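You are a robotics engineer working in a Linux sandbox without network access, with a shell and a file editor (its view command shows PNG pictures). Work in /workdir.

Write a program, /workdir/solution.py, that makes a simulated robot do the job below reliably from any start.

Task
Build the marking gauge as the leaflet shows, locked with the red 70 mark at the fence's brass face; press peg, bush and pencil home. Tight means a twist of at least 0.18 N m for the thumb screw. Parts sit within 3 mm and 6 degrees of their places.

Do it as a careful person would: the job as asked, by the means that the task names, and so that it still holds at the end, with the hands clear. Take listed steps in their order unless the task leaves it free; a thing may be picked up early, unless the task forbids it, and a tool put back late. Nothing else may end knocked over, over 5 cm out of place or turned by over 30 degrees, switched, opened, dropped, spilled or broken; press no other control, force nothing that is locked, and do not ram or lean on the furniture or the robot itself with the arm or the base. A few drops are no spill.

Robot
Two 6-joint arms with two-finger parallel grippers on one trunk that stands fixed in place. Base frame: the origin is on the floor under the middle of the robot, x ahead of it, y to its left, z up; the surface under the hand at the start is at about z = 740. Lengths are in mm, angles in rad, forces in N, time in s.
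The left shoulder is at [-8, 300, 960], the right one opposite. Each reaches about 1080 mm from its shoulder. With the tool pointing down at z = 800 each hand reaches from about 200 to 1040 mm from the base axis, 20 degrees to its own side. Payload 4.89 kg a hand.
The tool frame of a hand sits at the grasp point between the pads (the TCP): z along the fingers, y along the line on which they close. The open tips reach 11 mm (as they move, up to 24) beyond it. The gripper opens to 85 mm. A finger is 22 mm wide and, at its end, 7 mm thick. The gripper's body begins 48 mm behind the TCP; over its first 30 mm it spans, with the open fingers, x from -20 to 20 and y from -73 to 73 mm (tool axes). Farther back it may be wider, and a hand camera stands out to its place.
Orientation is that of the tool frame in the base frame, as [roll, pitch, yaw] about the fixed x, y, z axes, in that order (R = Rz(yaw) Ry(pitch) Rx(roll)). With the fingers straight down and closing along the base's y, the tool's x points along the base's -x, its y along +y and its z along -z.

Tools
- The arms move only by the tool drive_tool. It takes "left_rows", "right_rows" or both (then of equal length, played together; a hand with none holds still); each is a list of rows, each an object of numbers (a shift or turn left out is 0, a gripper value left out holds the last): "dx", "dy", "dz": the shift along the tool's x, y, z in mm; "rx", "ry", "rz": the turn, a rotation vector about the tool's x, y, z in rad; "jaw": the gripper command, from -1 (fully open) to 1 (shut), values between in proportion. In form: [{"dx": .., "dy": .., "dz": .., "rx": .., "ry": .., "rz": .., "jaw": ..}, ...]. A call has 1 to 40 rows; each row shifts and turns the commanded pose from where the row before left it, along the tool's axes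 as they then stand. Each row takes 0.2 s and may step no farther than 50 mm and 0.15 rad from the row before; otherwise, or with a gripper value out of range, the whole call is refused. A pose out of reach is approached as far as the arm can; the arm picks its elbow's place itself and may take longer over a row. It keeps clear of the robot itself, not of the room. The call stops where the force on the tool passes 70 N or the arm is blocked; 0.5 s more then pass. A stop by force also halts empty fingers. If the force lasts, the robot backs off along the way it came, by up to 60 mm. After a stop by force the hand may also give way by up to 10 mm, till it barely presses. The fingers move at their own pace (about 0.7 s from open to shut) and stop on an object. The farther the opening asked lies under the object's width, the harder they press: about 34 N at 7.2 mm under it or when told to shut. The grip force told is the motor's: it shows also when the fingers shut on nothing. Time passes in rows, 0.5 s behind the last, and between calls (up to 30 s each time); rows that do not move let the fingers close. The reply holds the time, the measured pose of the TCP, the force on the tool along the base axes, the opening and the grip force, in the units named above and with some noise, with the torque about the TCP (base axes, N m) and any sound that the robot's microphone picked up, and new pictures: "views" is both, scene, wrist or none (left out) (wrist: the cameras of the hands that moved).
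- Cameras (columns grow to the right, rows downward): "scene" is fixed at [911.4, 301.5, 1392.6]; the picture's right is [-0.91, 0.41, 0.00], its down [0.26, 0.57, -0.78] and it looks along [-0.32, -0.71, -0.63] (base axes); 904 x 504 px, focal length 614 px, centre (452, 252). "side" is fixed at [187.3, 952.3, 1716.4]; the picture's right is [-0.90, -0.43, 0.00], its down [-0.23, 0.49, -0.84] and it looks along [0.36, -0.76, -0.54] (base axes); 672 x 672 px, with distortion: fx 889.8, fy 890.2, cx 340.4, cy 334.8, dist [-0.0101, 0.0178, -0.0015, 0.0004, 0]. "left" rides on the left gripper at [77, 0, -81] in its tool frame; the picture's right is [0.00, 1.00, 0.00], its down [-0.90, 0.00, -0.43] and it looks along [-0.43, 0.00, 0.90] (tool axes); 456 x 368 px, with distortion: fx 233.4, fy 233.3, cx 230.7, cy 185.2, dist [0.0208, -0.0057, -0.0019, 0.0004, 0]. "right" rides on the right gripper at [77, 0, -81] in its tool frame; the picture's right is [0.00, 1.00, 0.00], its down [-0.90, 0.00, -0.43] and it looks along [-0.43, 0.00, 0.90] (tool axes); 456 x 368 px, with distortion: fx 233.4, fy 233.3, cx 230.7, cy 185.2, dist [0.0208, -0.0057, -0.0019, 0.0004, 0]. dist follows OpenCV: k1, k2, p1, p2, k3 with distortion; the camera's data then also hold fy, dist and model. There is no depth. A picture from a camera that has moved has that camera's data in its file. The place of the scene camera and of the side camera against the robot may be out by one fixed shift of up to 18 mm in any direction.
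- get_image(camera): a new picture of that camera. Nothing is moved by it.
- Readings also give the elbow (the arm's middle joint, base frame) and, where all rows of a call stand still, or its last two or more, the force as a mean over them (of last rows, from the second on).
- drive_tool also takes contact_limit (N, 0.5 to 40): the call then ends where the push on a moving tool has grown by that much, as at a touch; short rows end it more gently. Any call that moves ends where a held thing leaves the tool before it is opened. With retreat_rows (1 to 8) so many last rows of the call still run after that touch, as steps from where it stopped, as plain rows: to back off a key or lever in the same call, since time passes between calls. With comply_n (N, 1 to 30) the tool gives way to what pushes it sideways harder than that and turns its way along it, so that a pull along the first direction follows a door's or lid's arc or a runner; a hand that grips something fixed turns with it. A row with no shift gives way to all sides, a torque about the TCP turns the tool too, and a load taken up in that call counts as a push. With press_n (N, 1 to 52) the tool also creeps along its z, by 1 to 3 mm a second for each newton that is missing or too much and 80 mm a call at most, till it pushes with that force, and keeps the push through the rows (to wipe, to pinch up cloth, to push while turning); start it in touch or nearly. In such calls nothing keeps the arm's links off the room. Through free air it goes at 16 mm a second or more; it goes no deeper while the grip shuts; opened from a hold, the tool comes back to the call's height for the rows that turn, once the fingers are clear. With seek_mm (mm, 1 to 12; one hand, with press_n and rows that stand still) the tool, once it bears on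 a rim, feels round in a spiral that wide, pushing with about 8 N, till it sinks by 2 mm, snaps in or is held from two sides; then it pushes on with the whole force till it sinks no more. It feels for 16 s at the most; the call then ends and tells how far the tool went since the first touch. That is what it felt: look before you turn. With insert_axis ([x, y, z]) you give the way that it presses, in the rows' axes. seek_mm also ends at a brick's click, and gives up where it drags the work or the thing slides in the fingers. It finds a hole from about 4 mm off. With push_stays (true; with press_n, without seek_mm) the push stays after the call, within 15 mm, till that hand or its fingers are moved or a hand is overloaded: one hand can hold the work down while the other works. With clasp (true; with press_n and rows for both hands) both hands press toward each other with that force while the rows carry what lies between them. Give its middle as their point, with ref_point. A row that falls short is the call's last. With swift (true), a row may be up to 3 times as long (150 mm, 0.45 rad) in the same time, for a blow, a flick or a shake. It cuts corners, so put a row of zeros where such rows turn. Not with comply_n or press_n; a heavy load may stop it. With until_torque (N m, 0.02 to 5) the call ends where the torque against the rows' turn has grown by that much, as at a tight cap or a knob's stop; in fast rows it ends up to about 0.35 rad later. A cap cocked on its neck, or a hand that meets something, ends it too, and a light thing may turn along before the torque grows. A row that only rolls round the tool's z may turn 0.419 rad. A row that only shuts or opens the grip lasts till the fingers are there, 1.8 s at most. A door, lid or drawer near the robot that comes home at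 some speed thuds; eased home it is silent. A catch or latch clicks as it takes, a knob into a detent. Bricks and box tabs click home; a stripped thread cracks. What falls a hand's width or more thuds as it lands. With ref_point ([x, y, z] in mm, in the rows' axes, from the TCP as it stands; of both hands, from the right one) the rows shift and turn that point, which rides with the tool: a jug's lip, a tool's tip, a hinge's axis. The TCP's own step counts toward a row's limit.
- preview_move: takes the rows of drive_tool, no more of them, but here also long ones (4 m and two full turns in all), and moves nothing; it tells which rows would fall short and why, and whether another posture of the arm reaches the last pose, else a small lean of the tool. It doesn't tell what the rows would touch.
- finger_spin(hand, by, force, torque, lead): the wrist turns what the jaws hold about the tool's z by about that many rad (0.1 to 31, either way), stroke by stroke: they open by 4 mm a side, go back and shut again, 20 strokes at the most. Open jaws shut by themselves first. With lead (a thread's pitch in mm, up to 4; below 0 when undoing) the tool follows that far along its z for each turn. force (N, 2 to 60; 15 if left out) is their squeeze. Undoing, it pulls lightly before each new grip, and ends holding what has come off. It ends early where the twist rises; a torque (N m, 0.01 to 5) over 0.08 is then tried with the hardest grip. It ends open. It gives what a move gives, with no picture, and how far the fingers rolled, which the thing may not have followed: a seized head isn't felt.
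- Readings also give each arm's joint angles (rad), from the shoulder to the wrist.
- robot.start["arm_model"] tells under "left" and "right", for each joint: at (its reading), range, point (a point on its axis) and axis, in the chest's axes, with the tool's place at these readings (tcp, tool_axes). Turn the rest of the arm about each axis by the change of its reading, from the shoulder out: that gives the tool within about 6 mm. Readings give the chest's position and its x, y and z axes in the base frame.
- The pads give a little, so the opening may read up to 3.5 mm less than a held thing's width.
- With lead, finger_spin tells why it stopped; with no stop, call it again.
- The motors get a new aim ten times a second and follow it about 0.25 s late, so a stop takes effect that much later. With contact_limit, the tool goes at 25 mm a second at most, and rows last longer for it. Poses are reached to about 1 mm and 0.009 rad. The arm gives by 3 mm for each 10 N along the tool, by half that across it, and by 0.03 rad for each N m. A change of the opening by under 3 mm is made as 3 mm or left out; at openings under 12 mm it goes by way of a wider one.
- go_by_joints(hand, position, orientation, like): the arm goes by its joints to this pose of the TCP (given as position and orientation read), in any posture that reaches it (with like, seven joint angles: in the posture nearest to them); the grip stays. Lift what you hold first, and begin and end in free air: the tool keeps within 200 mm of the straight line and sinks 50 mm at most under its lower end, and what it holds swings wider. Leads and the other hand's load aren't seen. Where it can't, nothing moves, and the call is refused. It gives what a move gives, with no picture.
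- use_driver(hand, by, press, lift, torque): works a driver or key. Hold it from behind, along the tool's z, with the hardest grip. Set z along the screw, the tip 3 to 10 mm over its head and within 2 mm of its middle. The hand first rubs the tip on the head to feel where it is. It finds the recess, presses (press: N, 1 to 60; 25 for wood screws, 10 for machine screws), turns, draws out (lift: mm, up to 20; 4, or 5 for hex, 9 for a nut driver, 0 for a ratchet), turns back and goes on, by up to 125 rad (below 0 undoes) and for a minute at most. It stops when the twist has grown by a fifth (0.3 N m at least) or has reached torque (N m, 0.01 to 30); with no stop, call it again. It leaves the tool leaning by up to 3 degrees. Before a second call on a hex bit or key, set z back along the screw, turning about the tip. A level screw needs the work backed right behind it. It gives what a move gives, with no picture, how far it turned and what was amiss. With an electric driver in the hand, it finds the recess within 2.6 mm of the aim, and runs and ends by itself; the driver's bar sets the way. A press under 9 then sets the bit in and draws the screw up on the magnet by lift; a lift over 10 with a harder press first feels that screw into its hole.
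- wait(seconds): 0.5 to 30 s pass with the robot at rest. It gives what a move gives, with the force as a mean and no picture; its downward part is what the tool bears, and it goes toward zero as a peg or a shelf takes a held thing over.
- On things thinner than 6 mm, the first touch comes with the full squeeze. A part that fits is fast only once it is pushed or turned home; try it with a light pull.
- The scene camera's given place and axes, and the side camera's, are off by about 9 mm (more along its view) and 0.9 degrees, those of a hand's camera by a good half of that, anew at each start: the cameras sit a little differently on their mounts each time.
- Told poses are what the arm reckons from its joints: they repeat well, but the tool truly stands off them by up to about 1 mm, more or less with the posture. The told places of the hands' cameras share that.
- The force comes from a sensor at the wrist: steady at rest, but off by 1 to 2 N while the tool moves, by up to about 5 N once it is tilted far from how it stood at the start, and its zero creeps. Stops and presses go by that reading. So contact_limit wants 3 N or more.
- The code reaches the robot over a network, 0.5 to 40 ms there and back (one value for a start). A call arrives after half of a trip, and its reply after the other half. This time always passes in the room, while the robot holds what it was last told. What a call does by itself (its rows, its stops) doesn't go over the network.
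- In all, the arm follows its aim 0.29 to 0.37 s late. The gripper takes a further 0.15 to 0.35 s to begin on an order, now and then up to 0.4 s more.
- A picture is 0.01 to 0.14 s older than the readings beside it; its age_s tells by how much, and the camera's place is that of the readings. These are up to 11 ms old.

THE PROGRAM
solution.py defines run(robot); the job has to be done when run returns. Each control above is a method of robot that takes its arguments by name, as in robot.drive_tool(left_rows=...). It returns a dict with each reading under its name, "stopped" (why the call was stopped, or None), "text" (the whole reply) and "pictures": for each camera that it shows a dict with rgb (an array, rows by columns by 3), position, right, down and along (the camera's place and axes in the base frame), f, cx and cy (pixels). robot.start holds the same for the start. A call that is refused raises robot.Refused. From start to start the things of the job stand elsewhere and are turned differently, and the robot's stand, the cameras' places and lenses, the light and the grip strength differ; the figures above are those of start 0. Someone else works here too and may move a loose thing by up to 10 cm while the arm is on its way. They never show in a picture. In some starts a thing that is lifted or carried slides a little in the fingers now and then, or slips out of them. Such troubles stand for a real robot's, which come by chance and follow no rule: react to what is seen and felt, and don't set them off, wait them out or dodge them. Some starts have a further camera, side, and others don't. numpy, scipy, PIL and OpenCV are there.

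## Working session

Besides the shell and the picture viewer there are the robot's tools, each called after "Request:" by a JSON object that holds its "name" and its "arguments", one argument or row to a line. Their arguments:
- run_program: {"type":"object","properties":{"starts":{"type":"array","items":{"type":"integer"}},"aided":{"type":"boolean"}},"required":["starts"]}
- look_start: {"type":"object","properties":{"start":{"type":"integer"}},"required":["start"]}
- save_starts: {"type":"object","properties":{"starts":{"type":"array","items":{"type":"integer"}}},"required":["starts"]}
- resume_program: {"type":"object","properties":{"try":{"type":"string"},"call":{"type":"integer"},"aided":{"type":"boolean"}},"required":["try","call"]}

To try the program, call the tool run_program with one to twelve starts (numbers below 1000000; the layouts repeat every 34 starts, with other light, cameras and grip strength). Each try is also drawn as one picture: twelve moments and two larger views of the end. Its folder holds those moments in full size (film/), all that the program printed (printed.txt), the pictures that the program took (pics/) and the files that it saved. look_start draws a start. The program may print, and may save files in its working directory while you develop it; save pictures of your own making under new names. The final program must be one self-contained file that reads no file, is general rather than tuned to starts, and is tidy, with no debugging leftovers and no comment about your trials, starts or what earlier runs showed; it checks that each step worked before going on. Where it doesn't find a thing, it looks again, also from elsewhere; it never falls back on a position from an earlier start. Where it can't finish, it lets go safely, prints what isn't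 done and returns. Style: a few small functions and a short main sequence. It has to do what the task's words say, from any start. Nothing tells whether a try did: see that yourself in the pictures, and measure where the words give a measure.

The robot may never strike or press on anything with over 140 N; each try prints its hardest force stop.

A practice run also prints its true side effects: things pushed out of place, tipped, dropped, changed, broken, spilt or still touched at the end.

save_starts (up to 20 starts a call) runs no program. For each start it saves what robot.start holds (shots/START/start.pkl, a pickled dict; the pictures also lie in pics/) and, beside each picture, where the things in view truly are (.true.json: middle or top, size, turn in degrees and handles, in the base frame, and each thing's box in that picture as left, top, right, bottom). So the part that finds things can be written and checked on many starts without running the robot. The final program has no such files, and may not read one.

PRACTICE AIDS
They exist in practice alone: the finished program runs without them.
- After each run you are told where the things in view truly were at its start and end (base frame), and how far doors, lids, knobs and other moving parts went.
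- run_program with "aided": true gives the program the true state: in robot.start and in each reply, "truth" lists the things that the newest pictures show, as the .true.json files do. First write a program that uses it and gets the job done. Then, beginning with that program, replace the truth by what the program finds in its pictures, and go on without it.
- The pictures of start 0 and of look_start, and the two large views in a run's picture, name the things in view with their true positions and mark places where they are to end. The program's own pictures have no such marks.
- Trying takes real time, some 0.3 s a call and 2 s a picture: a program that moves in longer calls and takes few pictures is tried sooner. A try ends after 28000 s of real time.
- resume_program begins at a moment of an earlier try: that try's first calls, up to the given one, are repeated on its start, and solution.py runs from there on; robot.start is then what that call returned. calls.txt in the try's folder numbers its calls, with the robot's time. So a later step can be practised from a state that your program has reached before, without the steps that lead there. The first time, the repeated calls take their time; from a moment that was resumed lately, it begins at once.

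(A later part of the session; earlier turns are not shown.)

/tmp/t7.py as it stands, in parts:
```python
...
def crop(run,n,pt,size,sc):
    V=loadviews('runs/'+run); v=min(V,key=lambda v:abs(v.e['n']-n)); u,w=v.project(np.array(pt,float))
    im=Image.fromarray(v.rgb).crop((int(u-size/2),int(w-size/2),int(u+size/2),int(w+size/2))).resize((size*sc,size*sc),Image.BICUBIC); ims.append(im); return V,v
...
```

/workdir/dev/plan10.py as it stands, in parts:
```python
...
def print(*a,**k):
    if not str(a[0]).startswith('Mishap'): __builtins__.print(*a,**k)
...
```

Request:
{"name": "run_program", "arguments": {
  "starts": [242,243,244,245,246,247,248,249,250,251,252,256]
}}

```text
start 242: the program ran to its end; ended at 575 s after 364 calls; force stops 0; side effects: none; picture: runs/058_start242/film.png
truly, at the start (base frame, mm): gauge fence middle [697.0, -151.0, 768.0], turned 100.0 degrees; gauge beam middle [630.0, -421.0, 749.0], turned -30.0 degrees; thumb screw middle [747.0, -242.0, 753.0], turned -28.0 degrees; stop peg middle [785.0, -503.0, 775.0], turned -90.0 degrees; pencil bush middle [844.0, -250.0, 750.0], turned -80.0 degrees; pencil stub middle [784.0, -460.0, 786.0], turned -90.0 degrees; yellow nail tin middle [650.0, 80.0, 769.0], turned -130.0 degrees; handle knob middle [580.0, 40.0, 751.0], turned -90.0 degrees; orange nail tin middle [650.0, 2.0, 769.0], turned -113.0 degrees; white nail tin middle [728.0, 80.0, 769.0], turned -96.0 degrees; black nail tin middle [728.0, 2.0, 769.0], turned -79.0 degrees; tote floor middle [660.0, 270.0, 747.0], turned -90.0 degrees; red nail tin middle [806.0, 80.0, 769.0], turned -62.0 degrees; long divider middle [785.0, 240.0, 764.0], turned -90.0 degrees; blue nail tin middle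 [806.0, 2.0, 769.0], turned -45.0 degrees; tote side middle [825.0, 240.0, 764.0], turned -90.0 degrees
truly, at the end (base frame, mm): gauge fence middle [493.0, -232.0, 768.0], turned -93.0 degrees; gauge beam middle [493.0, -233.0, 767.0], turned -92.0 degrees; thumb screw middle [493.0, -232.0, 797.0], turned 136.0 degrees; stop peg middle [495.0, -148.0, 776.0], turned 28.0 degrees; pencil bush middle [491.0, -318.0, 773.0], turned 134.0 degrees; pencil stub middle [491.0, -318.0, 788.0], turned -177.0 degrees; handle knob middle [580.0, 40.0, 751.0], turned -90.0 degrees; orange nail tin middle [650.0, 2.0, 769.0], turned -113.0 degrees; yellow nail tin middle [650.0, 80.0, 769.0], turned -130.0 degrees; black nail tin middle [728.0, 2.0, 769.0], turned -79.0 degrees; white nail tin middle [728.0, 80.0, 769.0], turned -96.0 degrees; blue nail tin middle [806.0, 2.0, 769.0], turned -45.0 degrees; red nail tin middle [806.0, 80.0, 769.0], turned -62.0 degrees; tote floor middle [660.0, 270.0, 747.0], turned -90.0 degrees

start 243: the program ran to its end; ended at 584 s after 361 calls; force stops 0; side effects: none; picture: runs/058_start243/film.png
truly, at the start (base frame, mm): gauge fence middle [653.0, -179.0, 768.0], turned -65.0 degrees; gauge beam middle [763.0, -161.0, 749.0], turned 72.0 degrees; thumb screw middle [628.0, -414.0, 753.0], turned -15.0 degrees; stop peg middle [735.0, -453.0, 775.0], turned -90.0 degrees; pencil bush middle [757.0, -96.0, 754.0], turned 157.0 degrees; pencil stub middle [734.0, -410.0, 786.0], turned -90.0 degrees; orange nail tin middle [600.0, 52.0, 769.0], turned -113.0 degrees; yellow nail tin middle [600.0, 130.0, 769.0], turned -130.0 degrees; handle knob middle [530.0, 90.0, 751.0], turned -90.0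 degrees; black nail tin middle [678.0, 52.0, 769.0], turned -79.0 degrees; white nail tin middle [678.0, 130.0, 769.0], turned -96.0 degrees; blue nail tin middle [756.0, 52.0, 769.0], turned -45.0 degrees; red nail tin middle [756.0, 130.0, 769.0], turned -62.0 degrees; tote floor middle [610.0, 320.0, 747.0], turned -90.0 degrees; long divider middle [735.0, 290.0, 764.0], turned -90.0 degrees; tote side middle [775.0, 290.0, 764.0], turned -90.0 degrees
truly, at the end (base frame, mm): gauge fence middle [443.0, -232.0, 768.0], turned -91.0 degrees; gauge beam middle [443.0, -233.0, 767.0], turned -90.0 degrees; thumb screw middle [443.0, -232.0, 797.0], turned -28.0 degrees; stop peg middle [443.0, -148.0, 776.0], turned 31.0 degrees; pencil bush middle [443.0, -318.0, 773.0], turned 90.0 degrees; pencil stub middle [443.0, -318.0, 788.0], turned -173.0 degrees; handle knob middle [530.0, 90.0, 751.0], turned -90.0 degrees; orange nail tin middle [600.0, 52.0, 769.0], turned -113.0 degrees; yellow nail tin middle [600.0, 130.0, 769.0], turned -130.0 degrees; black nail tin middle [678.0, 52.0, 769.0], turned -79.0 degrees; white nail tin middle [678.0, 130.0, 769.0], turned -96.0 degrees; blue nail tin middle [756.0, 52.0, 769.0], turned -45.0 degrees; red nail tin middle [756.0, 130.0, 769.0], turned -62.0 degrees

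start 244: the program ran to its end; ended at 619 s after 388 calls; force stops 0; side effects: none; picture: runs/058_start244/film.png
truly, at the start (base frame, mm): gauge fence middle [781.0, -564.0, 768.0], turned -81.0 degrees; gauge beam middle [643.0, -158.0, 749.0], turned -95.0 degrees; thumb screw middle [524.0, -352.0, 753.0], turned -80.0 degrees; stop peg middle [735.0, -503.0, 775.0], turned -90.0 degrees; pencil bush middle [601.0, -397.0, 750.0], turned -150.0 degrees; pencil stub middle [734.0, -460.0, 786.0], turned -90.0 degrees; orange nail tin middle [600.0, 2.0, 769.0], turned -113.0 degrees; black nail tin middle [678.0, 2.0, 769.0], turned -79.0 degrees; handle knob middle [530.0, 40.0, 751.0], turned -90.0 degrees; yellow nail tin middle [600.0, 80.0, 769.0], turned -130.0 degrees; white nail tin middle [678.0, 80.0, 769.0], turned -96.0 degrees; blue nail tin middle [756.0, 2.0, 769.0], turned -45.0 degrees; red nail tin middle [756.0, 80.0, 769.0], turned -62.0 degrees
truly, at the end (base frame, mm): gauge fence middle [442.0, -231.0, 768.0], turned -90.0 degrees; gauge beam middle [442.0, -232.0, 767.0], turned -90.0 degrees; thumb screw middle [442.0, -231.0, 797.0], turned -149.0 degrees; stop peg middle [441.0, -147.0, 776.0], turned 29.0 degrees; pencil bush middle [442.0, -317.0, 773.0], turned 137.0 degrees; pencil stub middle [442.0, -317.0, 788.0], turned -171.0 degrees; handle knob middle [530.0, 40.0, 751.0], turned -90.0 degrees; orange nail tin middle [600.0, 2.0, 769.0], turned -113.0 degrees; yellow nail tin middle [600.0, 80.0, 769.0], turned -130.0 degrees; black nail tin middle [678.0, 2.0, 769.0], turned -79.0 degrees; white nail tin middle [678.0, 80.0, 769.0], turned -96.0 degrees; tote floor middle [610.0,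 270.0, 747.0], turned -90.0 degrees
Mishap: the fence has slipped out of the fingers.

start 245: the program ran to its end; ended at 582 s after 391 calls; force stops 0; side effects: none; picture: runs/058_start245/film.png
truly, at the start (base frame, mm): gauge fence middle [610.0, -375.0, 768.0], turned 67.0 degrees; gauge beam middle [767.0, -214.0, 749.0], turned 68.0 degrees; thumb screw middle [672.0, -299.0, 753.0], turned 148.0 degrees; stop peg middle [785.0, -453.0, 775.0], turned -90.0 degrees; pencil bush middle [849.0, -190.0, 750.0], turned -144.0 degrees; pencil stub middle [784.0, -410.0, 786.0], turned -90.0 degrees; orange nail tin middle [650.0, 52.0, 769.0], turned -113.0 degrees; handle knob middle [580.0, 90.0, 751.0], turned -90.0 degrees; yellow nail tin middle [650.0, 130.0, 769.0], turned -130.0 degrees; black nail tin middle [728.0, 52.0, 769.0], turned -79.0 degrees; white nail tin middle [728.0, 130.0, 769.0], turned -96.0 degrees; blue nail tin middle [806.0, 52.0, 769.0], turned -45.0 degrees; red nail tin middle [806.0, 130.0, 769.0], turned -62.0 degrees; tote floor middle [660.0, 320.0, 747.0], turned -90.0 degrees; long divider middle [785.0, 290.0, 764.0], turned -90.0 degrees
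truly, at the end (base frame, mm): gauge fence middle [489.0, -232.0, 768.0], turned -90.0 degrees; gauge beam middle [489.0, -232.0, 767.0], turned -90.0 degrees; thumb screw middle [489.0, -232.0, 797.0], turned 127.0 degrees; stop peg middle [489.0, -147.0, 776.0], turned 45.0 degrees; pencil bush middle [489.0, -317.0, 773.0], turned 148.0 degrees; pencil stub middle [489.0, -317.0, 788.0], turned -107.0 degrees; handle knob middle [580.0, 90.0, 751.0], turned -90.0 degrees; orange nail tin middle [650.0, 52.0, 769.0], turned -113.0 degrees; yellow nail tin middle [650.0, 130.0, 769.0], turned -130.0 degrees; black nail tin middle [728.0, 52.0, 769.0], turned -79.0 degrees; white nail tin middle [728.0, 130.0, 769.0], turned -96.0 degrees; blue nail tin middle [806.0, 52.0, 769.0], turned -45.0 degrees; red nail tin middle [806.0, 130.0, 769.0], turned -62.0 degrees

start 246: the program ran to its end; ended at 690 s after 455 calls; force stops 0; side effects: none; picture: runs/058_start246/film.png
truly, at the start (base frame, mm): gauge fence middle [747.0, -534.0, 768.0], turned 169.0 degrees; gauge beam middle [874.0, -501.0, 749.0], turned 87.0 degrees; thumb screw middle [772.0, -250.0, 753.0], turned -50.0 degrees; stop peg middle [835.0, -503.0, 775.0], turned -90.0 degrees; pencil bush middle [771.0, -431.0, 750.0], turned -175.0 degrees; pencil stub middle [834.0, -460.0, 786.0], turned -90.0 degrees; handle knob middle [630.0, 40.0, 751.0], turned -90.0 degrees; orange nail tin middle [700.0, 2.0, 769.0], turned -113.0 degrees; yellow nail tin middle [700.0, 80.0, 769.0], turned -130.0 degrees
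truly, at the end (base frame, mm): gauge fence middle [542.0, -232.0, 768.0], turned -91.0 degrees; gauge beam middle [542.0, -233.0, 767.0], turned -91.0 degrees; thumb screw middle [542.0, -232.0, 797.0], turned 159.0 degrees; stop peg middle [543.0, -148.0, 776.0], turned 29.0 degrees; pencil bush middle [541.0, -318.0, 773.0], turned 163.0 degrees; pencil stub middle [541.0, -318.0, 788.0], turned -176.0 degrees; handle knob middle [630.0, 40.0, 751.0], turned -90.0 degrees; orange nail tin middle [700.0, 2.0, 769.0], turned -113.0 degrees; yellow nail tin middle [700.0, 80.0, 769.0], turned -130.0 degrees; black nail tin middle [778.0, 2.0, 769.0], turned -79.0 degrees; white nail tin middle [778.0, 80.0, 769.0], turned -96.0 degrees; blue nail tin middle [856.0, 2.0, 769.0], turned -45.0 degrees; red nail tin middle [856.0, 80.0, 769.0], turned -62.0 degrees; tote floor middle [710.0, 270.0, 747.0], turned -90.0 degrees
Mishap: the beam is not where it was.

start 247: the program ran to its end; ended at 676 s after 450 calls; force stops 0; side effects: none; picture: runs/058_start247/film.png
truly, at the start (base frame, mm): gauge fence middle [780.0, -130.0, 768.0], turned 9.0 degrees; gauge beam middle [674.0, -186.0, 749.0], turned -112.0 degrees; thumb screw middle [569.0, -264.0, 753.0], turned -156.0 degrees; stop peg middle [785.0, -453.0, 775.0], turned -90.0 degrees; pencil bush middle [741.0, -309.0, 750.0], turned 0.0 degrees; pencil stub middle [784.0, -410.0, 786.0], turned -90.0 degrees; orange nail tin middle [650.0, 52.0, 769.0], turned -113.0 degrees; handle knob middle [580.0, 90.0, 751.0], turned -90.0 degrees; yellow nail tin middle [650.0, 130.0, 769.0], turned -130.0 degrees; black nail tin middle [728.0, 52.0, 769.0], turned -79.0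 degrees; white nail tin middle [728.0, 130.0, 769.0], turned -96.0 degrees; blue nail tin middle [806.0, 52.0, 769.0], turned -45.0 degrees; red nail tin middle [806.0, 130.0, 769.0], turned -62.0 degrees
truly, at the end (base frame, mm): gauge fence middle [495.0, -240.0, 768.0], turned -91.0 degrees; gauge beam middle [495.0, -240.0, 767.0], turned -91.0 degrees; thumb screw middle [495.0, -240.0, 797.0], turned 144.0 degrees; stop peg middle [496.0, -155.0, 776.0], turned 30.0 degrees; pencil bush middle [494.0, -325.0, 773.0], turned 118.0 degrees; pencil stub middle [494.0, -325.0, 788.0], turned -172.0 degrees; orange nail tin middle [650.0, 52.0, 769.0], turned -113.0 degrees; yellow nail tin middle [650.0, 130.0, 769.0], turned -130.0 degrees; black nail tin middle [728.0, 52.0, 769.0], turned -79.0 degrees; white nail tin middle [728.0, 130.0, 769.0], turned -96.0 degrees; blue nail tin middle [806.0, 52.0, 769.0], turned -45.0 degrees; red nail tin middle [806.0, 130.0, 769.0], turned -62.0 degrees
Mishap: the beam is not where it was.
Mishap: the bush has slipped out of the fingers.

start 248: the program ran to its end; ended at 564 s after 360 calls; force stops 0; side effects: none; picture: runs/058_start248/film.png
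truly, at the start (base frame, mm): gauge fence middle [592.0, -285.0, 768.0], turned -178.0 degrees; gauge beam middle [721.0, -329.0, 749.0], turned 85.0 degrees; thumb screw middle [643.0, -345.0, 753.0], turned -93.0 degrees; stop peg middle [785.0, -453.0, 775.0], turned -90.0 degrees; pencil bush middle [780.0, -261.0, 750.0], turned -47.0 degrees; pencil stub middle [784.0, -410.0, 786.0], turned -90.0 degrees; orange nail tin middle [650.0, 52.0, 769.0], turned -113.0 degrees; handle knob middle [580.0, 90.0, 751.0], turned -90.0 degrees; yellow nail tin middle [650.0, 130.0, 769.0], turned -130.0 degrees; black nail tin middle [728.0, 52.0, 769.0], turned -79.0 degrees; white nail tin middle [728.0, 130.0, 769.0], turned -96.0 degrees; blue nail tin middle [806.0, 52.0, 769.0], turned -45.0 degrees; red nail tin middle [806.0, 130.0, 769.0], turned -62.0 degrees
truly, at the end (base frame, mm): gauge fence middle [494.0, -232.0, 768.0], turned -90.0 degrees; gauge beam middle [494.0, -233.0, 767.0], turned -90.0 degrees; thumb screw middle [494.0, -232.0, 797.0], turned 127.0 degrees; stop peg middle [493.0, -148.0, 776.0], turned 30.0 degrees; pencil bush middle [494.0, -318.0, 773.0], turned 104.0 degrees; pencil stub middle [494.0, -318.0, 788.0], turned -174.0 degrees; orange nail tin middle [650.0, 52.0, 769.0], turned -113.0 degrees; yellow nail tin middle [650.0, 130.0, 769.0], turned -130.0 degrees; black nail tin middle [728.0, 52.0, 769.0], turned -79.0 degrees; white nail tin middle [728.0, 130.0, 769.0], turned -96.0 degrees; blue nail tin middle [806.0, 52.0, 769.0], turned -45.0 degrees; red nail tin middle [806.0, 130.0, 769.0], turned -62.0 degrees

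start 249: the program ran to its end; ended at 593 s after 384 calls; force stops 0; side effects: none; picture: runs/058_start249/film.png
truly, at the start (base frame, mm): gauge fence middle [613.0, -558.0, 768.0], turned 137.0 degrees; gauge beam middle [566.0, -407.0, 749.0], turned 140.0 degrees; thumb screw middle [635.0, -283.0, 753.0], turned 66.0 degrees; stop peg middle [735.0, -603.0, 775.0], turned -90.0 degrees; pencil bush middle [775.0, -433.0, 750.0], turned -115.0 degrees; pencil stub middle [734.0, -560.0, 786.0], turned -90.0 degrees; yellow nail tin middle [600.0, -20.0, 769.0], turned -130.0 degrees; orange nail tin middle [600.0, -98.0, 769.0], turned -113.0 degrees; white nail tin middle [678.0, -20.0, 769.0], turned -96.0 degrees; handle knob middle [530.0, -60.0, 751.0], turned -90.0 degrees; black nail tin middle [678.0, -98.0, 769.0], turned -79.0 degrees; red nail tin middle [756.0, -20.0, 769.0], turned -62.0 degrees; tote floor middle [610.0, 170.0, 747.0], turned -90.0 degrees; blue nail tin middle [756.0, -98.0, 769.0], turned -45.0 degrees; long divider middle [735.0, 140.0, 764.0], turned -90.0 degrees; tote side middle [775.0, 140.0, 764.0], turned -90.0 degrees
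truly, at the end (base frame, mm): gauge fence middle [447.0, -233.0, 768.0], turned -94.0 degrees; gauge beam middle [447.0, -234.0, 767.0], turned -94.0 degrees; thumb screw middle [447.0, -233.0, 797.0], turned -133.0 degrees; stop peg middle [452.0, -149.0, 776.0], turned 10.0 degrees; pencil bush middle [441.0, -319.0, 773.0], turned 7.0 degrees; pencil stub middle [441.0, -319.0, 788.0], turned -61.0 degrees; handle knob middle [530.0, -60.0, 751.0], turned -90.0 degrees; orange nail tin middle [600.0, -98.0, 769.0], turned -113.0 degrees; yellow nail tin middle [600.0, -20.0, 769.0], turned -130.0 degrees; black nail tin middle [678.0, -98.0, 769.0], turned -79.0 degrees; white nail tin middle [678.0, -20.0, 769.0], turned -96.0 degrees; blue nail tin middle [756.0, -98.0, 769.0], turned -45.0 degrees; red nail tin middle [756.0, -20.0, 769.0], turned -62.0 degrees; tote floor middle [610.0, 170.0, 747.0], turned -90.0 degrees; tote side middle [815.0, 140.0, 764.0], turned -90.0 degrees
Mishap: the bush is not in the fingers.

start 250: the program ran to its end; ended at 664 s after 453 calls; force stops 0; side effects: none; picture: runs/058_start250/film.png
truly, at the start (base frame, mm): gauge fence middle [561.0, -361.0, 768.0], turned 92.0 degrees; gauge beam middle [691.0, -191.0, 749.0], turned 140.0 degrees; thumb screw middle [779.0, -338.0, 753.0], turned 24.0 degrees; stop peg middle [785.0, -553.0, 775.0], turned -90.0 degrees; pencil bush middle [848.0, -503.0, 750.0], turned -142.0 degrees; pencil stub middle [784.0, -510.0, 786.0], turned -90.0 degrees; orange nail tin middle [650.0, -48.0, 769.0], turned -113.0 degrees; handle knob middle [580.0, -10.0, 751.0], turned -90.0 degrees; yellow nail tin middle [650.0, 30.0, 769.0], turned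 -130.0 degrees; black nail tin middle [728.0, -48.0, 769.0], turned -79.0 degrees; white nail tin middle [728.0, 30.0, 769.0], turned -96.0 degrees; blue nail tin middle [806.0, -48.0, 769.0], turned -45.0 degrees; red nail tin middle [806.0, 30.0, 769.0], turned -62.0 degrees; tote floor middle [660.0, 220.0, 747.0], turned -90.0 degrees
truly, at the end (base frame, mm): gauge fence middle [498.0, -230.0, 768.0], turned -92.0 degrees; gauge beam middle [498.0, -230.0, 767.0], turned -92.0 degrees; thumb screw middle [498.0, -230.0, 797.0], turned 163.0 degrees; stop peg middle [501.0, -145.0, 776.0], turned 69.0 degrees; pencil bush middle [495.0, -315.0, 773.0], turned 164.0 degrees; pencil stub middle [495.0, -315.0, 788.0], turned 173.0 degrees; handle knob middle [580.0, -10.0, 751.0], turned -90.0 degrees; orange nail tin middle [650.0, -48.0, 769.0], turned -113.0 degrees; yellow nail tin middle [650.0, 30.0, 769.0], turned -130.0 degrees; black nail tin middle [728.0, -48.0, 769.0], turned -79.0 degrees; white nail tin middle [728.0, 30.0, 769.0], turned -96.0 degrees; blue nail tin middle [806.0, -48.0, 769.0], turned -45.0 degrees; red nail tin middle [806.0, 30.0, 769.0], turned -62.0 degrees; tote floor middle [660.0, 220.0, 747.0], turned -90.0 degrees; long divider middle [785.0, 190.0, 764.0], turned -90.0 degrees; tote side middle [825.0, 190.0, 764.0], turned -90.0 degrees
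Mishap: the fence is not where it was.
Mishap: the screw has slipped out of the fingers.
Mishap: the peg has slipped out of the fingers.
Mishap: the bush has slipped out of the fingers.

start 251: the program ran to its end; ended at 592 s after 371 calls; force stops 0; side effects: none; picture: runs/058_start251/film.png
truly, at the start (base frame, mm): gauge fence middle [683.0, -345.0, 768.0], turned -41.0 degrees; gauge beam middle [694.0, -186.0, 749.0], turned -100.0 degrees; thumb screw middle [799.0, -417.0, 753.0], turned -60.0 degrees; stop peg middle [735.0, -503.0, 775.0], turned -90.0 degrees; pencil bush middle [816.0, -270.0, 750.0], turned -63.0 degrees; pencil stub middle [734.0, -460.0, 786.0], turned -90.0 degrees; orange nail tin middle [600.0, 2.0, 769.0], turned -113.0 degrees; yellow nail tin middle [600.0, 80.0, 769.0], turned -130.0 degrees; black nail tin middle [678.0, 2.0, 769.0], turned -79.0 degrees; handle knob middle [530.0, 40.0, 751.0], turned -90.0 degrees; white nail tin middle [678.0, 80.0, 769.0], turned -96.0 degrees; blue nail tin middle [756.0, 2.0, 769.0], turned -45.0 degrees; red nail tin middle [756.0, 80.0, 769.0], turned -62.0 degrees; tote floor middle [610.0, 270.0, 747.0], turned -90.0 degrees; long divider middle [735.0, 240.0, 764.0], turned -90.0 degrees; tote side middle [775.0, 240.0, 764.0], turned -90.0 degrees
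truly, at the end (base frame, mm): gauge fence middle [441.0, -231.0, 768.0], turned -90.0 degrees; gauge beam middle [441.0, -232.0, 767.0], turned -90.0 degrees; thumb screw middle [441.0, -231.0, 797.0], turned -153.0 degrees; stop peg middle [441.0, -147.0, 776.0], turned 29.0 degrees; pencil bush middle [441.0, -317.0, 773.0], turned -86.0 degrees; pencil stub middle [441.0, -317.0, 788.0], turned -89.0 degrees; orange nail tin middle [600.0, 2.0, 769.0], turned -113.0 degrees; yellow nail tin middle [600.0, 80.0, 769.0], turned -130.0 degrees; black nail tin middle [678.0, 2.0, 769.0], turned -79.0 degrees; white nail tin middle [678.0, 80.0, 769.0], turned -96.0 degrees; blue nail tin middle [756.0, 2.0, 769.0], turned -45.0 degrees; red nail tin middle [756.0, 80.0, 769.0], turned -62.0 degrees; tote floor middle [610.0, 270.0, 747.0], turned -90.0 degrees

start 252: the program ran to its end; ended at 588 s after 364 calls; force stops 0; side effects: none; picture: runs/058_start252/film.png
truly, at the start (base frame, mm): gauge fence middle [513.0, -419.0, 768.0], turned 113.0 degrees; gauge beam middle [593.0, -129.0, 749.0], turned 178.0 degrees; thumb screw middle [726.0, -246.0, 753.0], turned -121.0 degrees; stop peg middle [735.0, -453.0, 775.0], turned -90.0 degrees; pencil bush middle [802.0, -297.0, 750.0], turned -139.0 degrees; pencil stub middle [734.0, -410.0, 786.0], turned -90.0 degrees; orange nail tin middle [600.0, 52.0, 769.0], turned -113.0 degrees; handle knob middle [530.0, 90.0, 751.0], turned -90.0 degrees; yellow nail tin middle [600.0, 130.0, 769.0], turned -130.0 degrees; black nail tin middle [678.0, 52.0, 769.0], turned -79.0 degrees; white nail tin middle [678.0, 130.0, 769.0], turned -96.0 degrees; blue nail tin middle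 [756.0, 52.0, 769.0], turned -45.0 degrees
truly, at the end (base frame, mm): gauge fence middle [442.0, -231.0, 768.0], turned -93.0 degrees; gauge beam middle [442.0, -232.0, 767.0], turned -92.0 degrees; thumb screw middle [442.0, -231.0, 797.0], turned -88.0 degrees; stop peg middle [445.0, -147.0, 776.0], turned 28.0 degrees; pencil bush middle [439.0, -317.0, 773.0], turned 146.0 degrees; pencil stub middle [439.0, -317.0, 788.0], turned -173.0 degrees; orange nail tin middle [600.0, 52.0, 769.0], turned -113.0 degrees; handle knob middle [530.0, 90.0, 751.0], turned -90.0 degrees; yellow nail tin middle [600.0, 130.0, 769.0], turned -130.0 degrees; black nail tin middle [678.0, 52.0, 769.0], turned -79.0 degrees; white nail tin middle [678.0, 130.0, 769.0], turned -96.0 degrees; blue nail tin middle [756.0, 52.0, 769.0], turned -45.0 degrees; red nail tin middle [756.0, 130.0, 769.0], turned -62.0 degrees
Mishap: the fence is not where it was.

start 256: the program ran to its end; ended at 722 s after 456 calls; force stops 0; side effects: none; picture: runs/058_start256/film.png
truly, at the start (base frame, mm): gauge fence middle [621.0, -526.0, 768.0], turned -107.0 degrees; gauge beam middle [714.0, -327.0, 749.0], turned 65.0 degrees; thumb screw middle [540.0, -475.0, 753.0], turned 94.0 degrees; stop peg middle [735.0, -603.0, 775.0], turned -90.0 degrees; pencil bush middle [664.0, -339.0, 749.0], turned 165.0 degrees; pencil stub middle [734.0, -560.0, 786.0], turned -90.0 degrees; yellow nail tin middle [600.0, -20.0, 769.0], turned -130.0 degrees; orange nail tin middle [600.0, -98.0, 769.0], turned -113.0 degrees; white nail tin middle [678.0, -20.0, 769.0], turned -96.0 degrees; handle knob middle [530.0, -60.0, 751.0], turned -90.0 degrees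; black nail tin middle [678.0, -98.0, 769.0], turned -79.0 degrees; red nail tin middle [756.0, -20.0, 769.0], turned -62.0 degrees; blue nail tin middle [756.0, -98.0, 769.0], turned -45.0 degrees; tote floor middle [610.0, 170.0, 747.0], turned -90.0 degrees; long divider middle [735.0, 140.0, 764.0], turned -90.0 degrees; tote side middle [775.0, 140.0, 764.0], turned -90.0 degrees
truly, at the end (base frame, mm): gauge fence middle [445.0, -224.0, 768.0], turned -91.0 degrees; gauge beam middle [445.0, -225.0, 767.0], turned -92.0 degrees; thumb screw middle [445.0, -224.0, 797.0], turned -108.0 degrees; stop peg middle [448.0, -140.0, 776.0], turned 12.0 degrees; pencil bush middle [443.0, -310.0, 773.0], turned -143.0 degrees; pencil stub middle [443.0, -310.0, 788.0], turned -138.0 degrees; handle knob middle [530.0, -60.0, 751.0], turned -90.0 degrees; orange nail tin middle [600.0, -98.0, 769.0], turned -113.0 degrees; yellow nail tin middle [600.0, -20.0, 769.0], turned -130.0 degrees; black nail tin middle [678.0, -98.0, 769.0], turned -79.0 degrees; white nail tin middle [678.0, -20.0, 769.0], turned -96.0 degrees; blue nail tin middle [756.0, -98.0, 769.0], turned -45.0 degrees; tote floor middle [610.0, 170.0, 747.0], turned -90.0 degrees; red nail tin middle [756.0, -20.0, 769.0], turned -62.0 degrees; long divider middle [735.0, 140.0, 764.0], turned -90.0 degrees; tote side middle [775.0, 140.0, 764.0], turned -90.0 degrees
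Mishap: the beam is not in the fingers.
Mishap: the beam has slipped out of the fingers.
Mishap: the pencil has slipped out of the fingers.
Mishap: the pencil has slipped out of the fingers.
```

```bash
cd /workdir && python3 - <<'EOF'
import glob
from PIL import Image,ImageDraw
ims=[]
for d in sorted(glob.glob('runs/05[78]_start*'),key=lambda d:int(d.split('start')[1])):
    left=sorted(glob.glob(d+'/pics/*_left.png'))
    im=Image.open(left[-2]).convert('RGB').crop((170,85,290,175)).resize((300,225),Image.BICUBIC)
    ImageDraw.Draw(im).text((4,4),d.split('start')[1],fill=(255,255,255)); ims.append(im)
S=Image.new('RGB',(6*302,4*227))
for k,im in enumerate(ims): S.paste(im,(k%6*302,k//6*227))
S.save('/tmp/a.png'); print(len(ims))
EOF
cmp solution.py runs/058_start256/solution.py && echo same; grep -nE "open\(|pickle|note\(|truth|debug|TODO" solution.py; grep -c "Not done" runs/05[78]_start*/printed.txt | grep -v ":0"; grep -l slipped runs/05[78]_start*/printed.txt; cat runs/05[78]_start*/printed.txt | sort | uniq -c
```

```text
24
same
runs/057_start236/printed.txt
runs/058_start244/printed.txt
runs/058_start247/printed.txt
runs/058_start250/printed.txt
runs/058_start256/printed.txt
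      2 Mishap: the beam has slipped out of the fingers.
      2 Mishap: the beam is not in the fingers.
      2 Mishap: the beam is not where it was.
      2 Mishap: the bush has slipped out of the fingers.
      2 Mishap: the bush is not in the fingers.
      1 Mishap: the fence has slipped out of the fingers.
      4 Mishap: the fence is not where it was.
      2 Mishap: the peg has slipped out of the fingers.
      2 Mishap: the pencil has slipped out of the fingers.
      1 Mishap: the screw has slipped out of the fingers.
```

View /tmp/a.png

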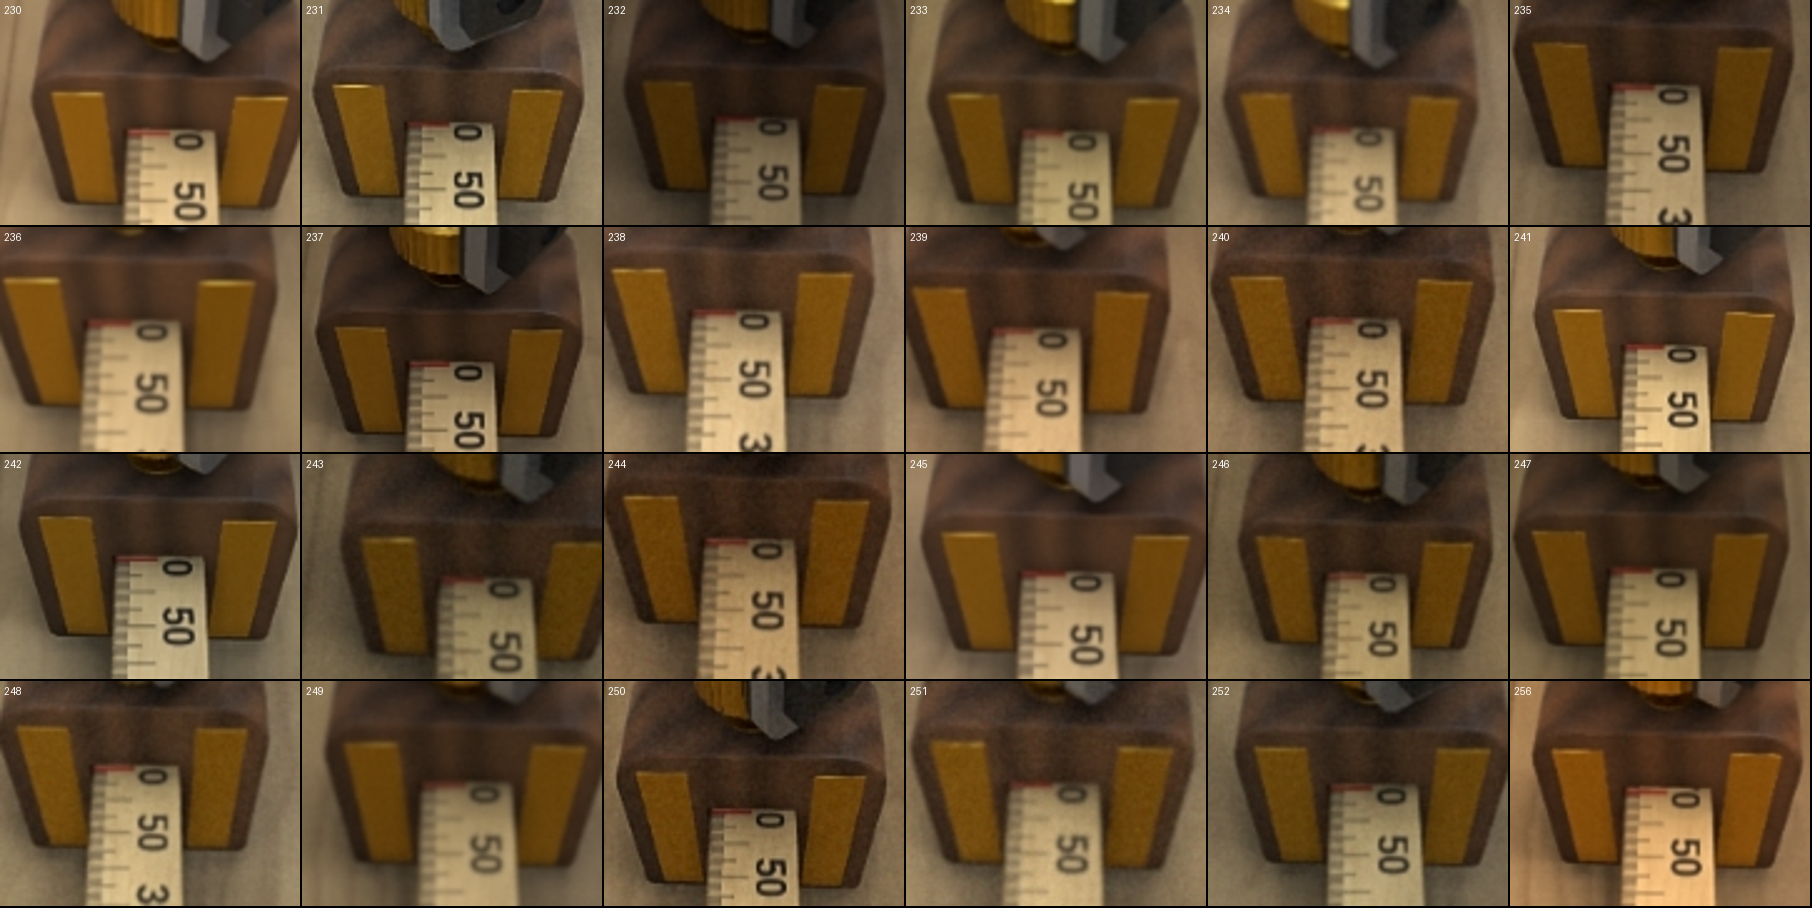

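View /workdir/runs/058_start256/film.png

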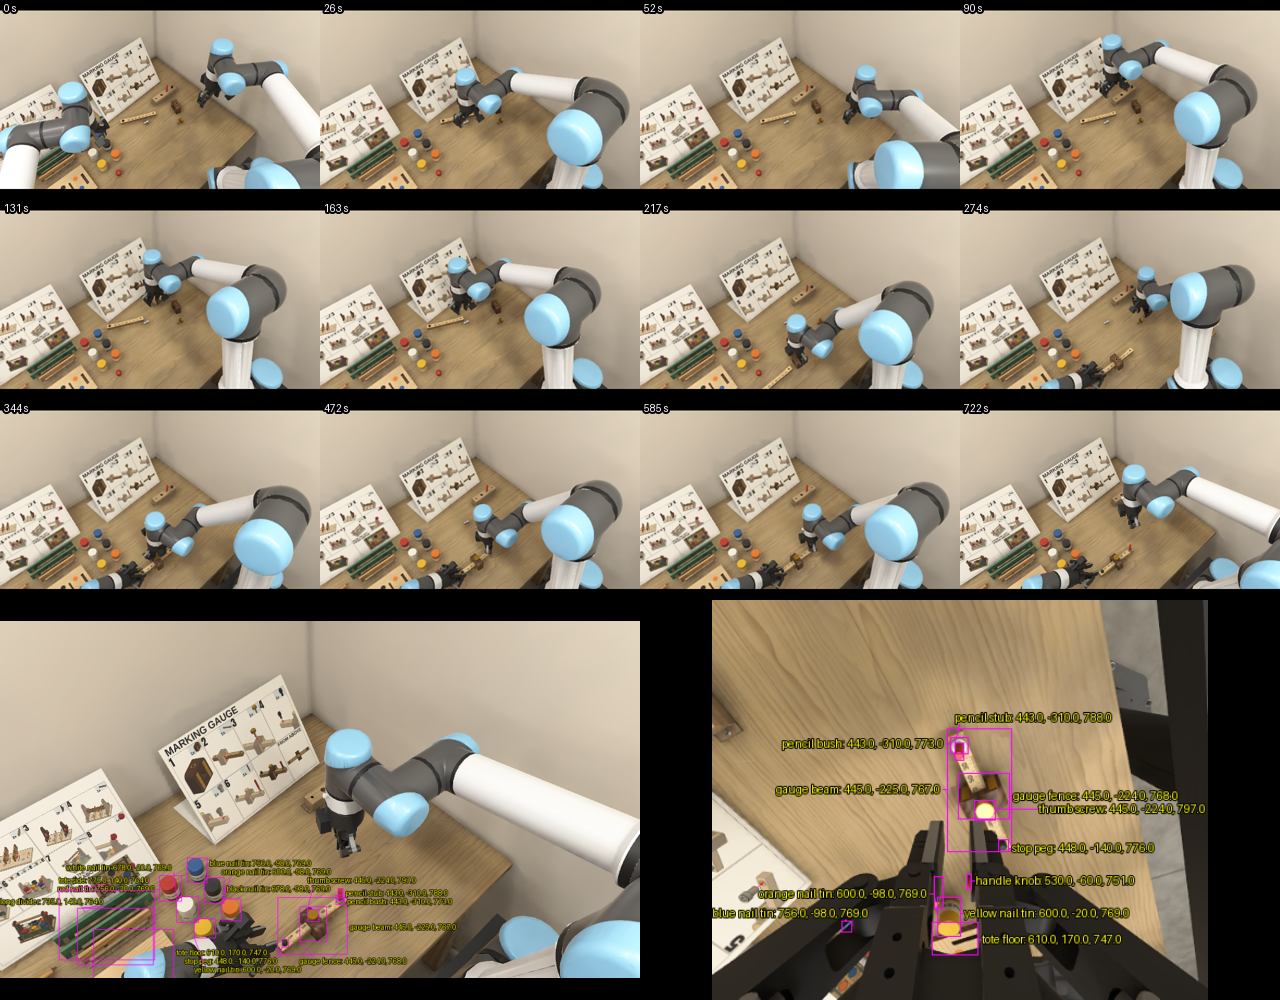

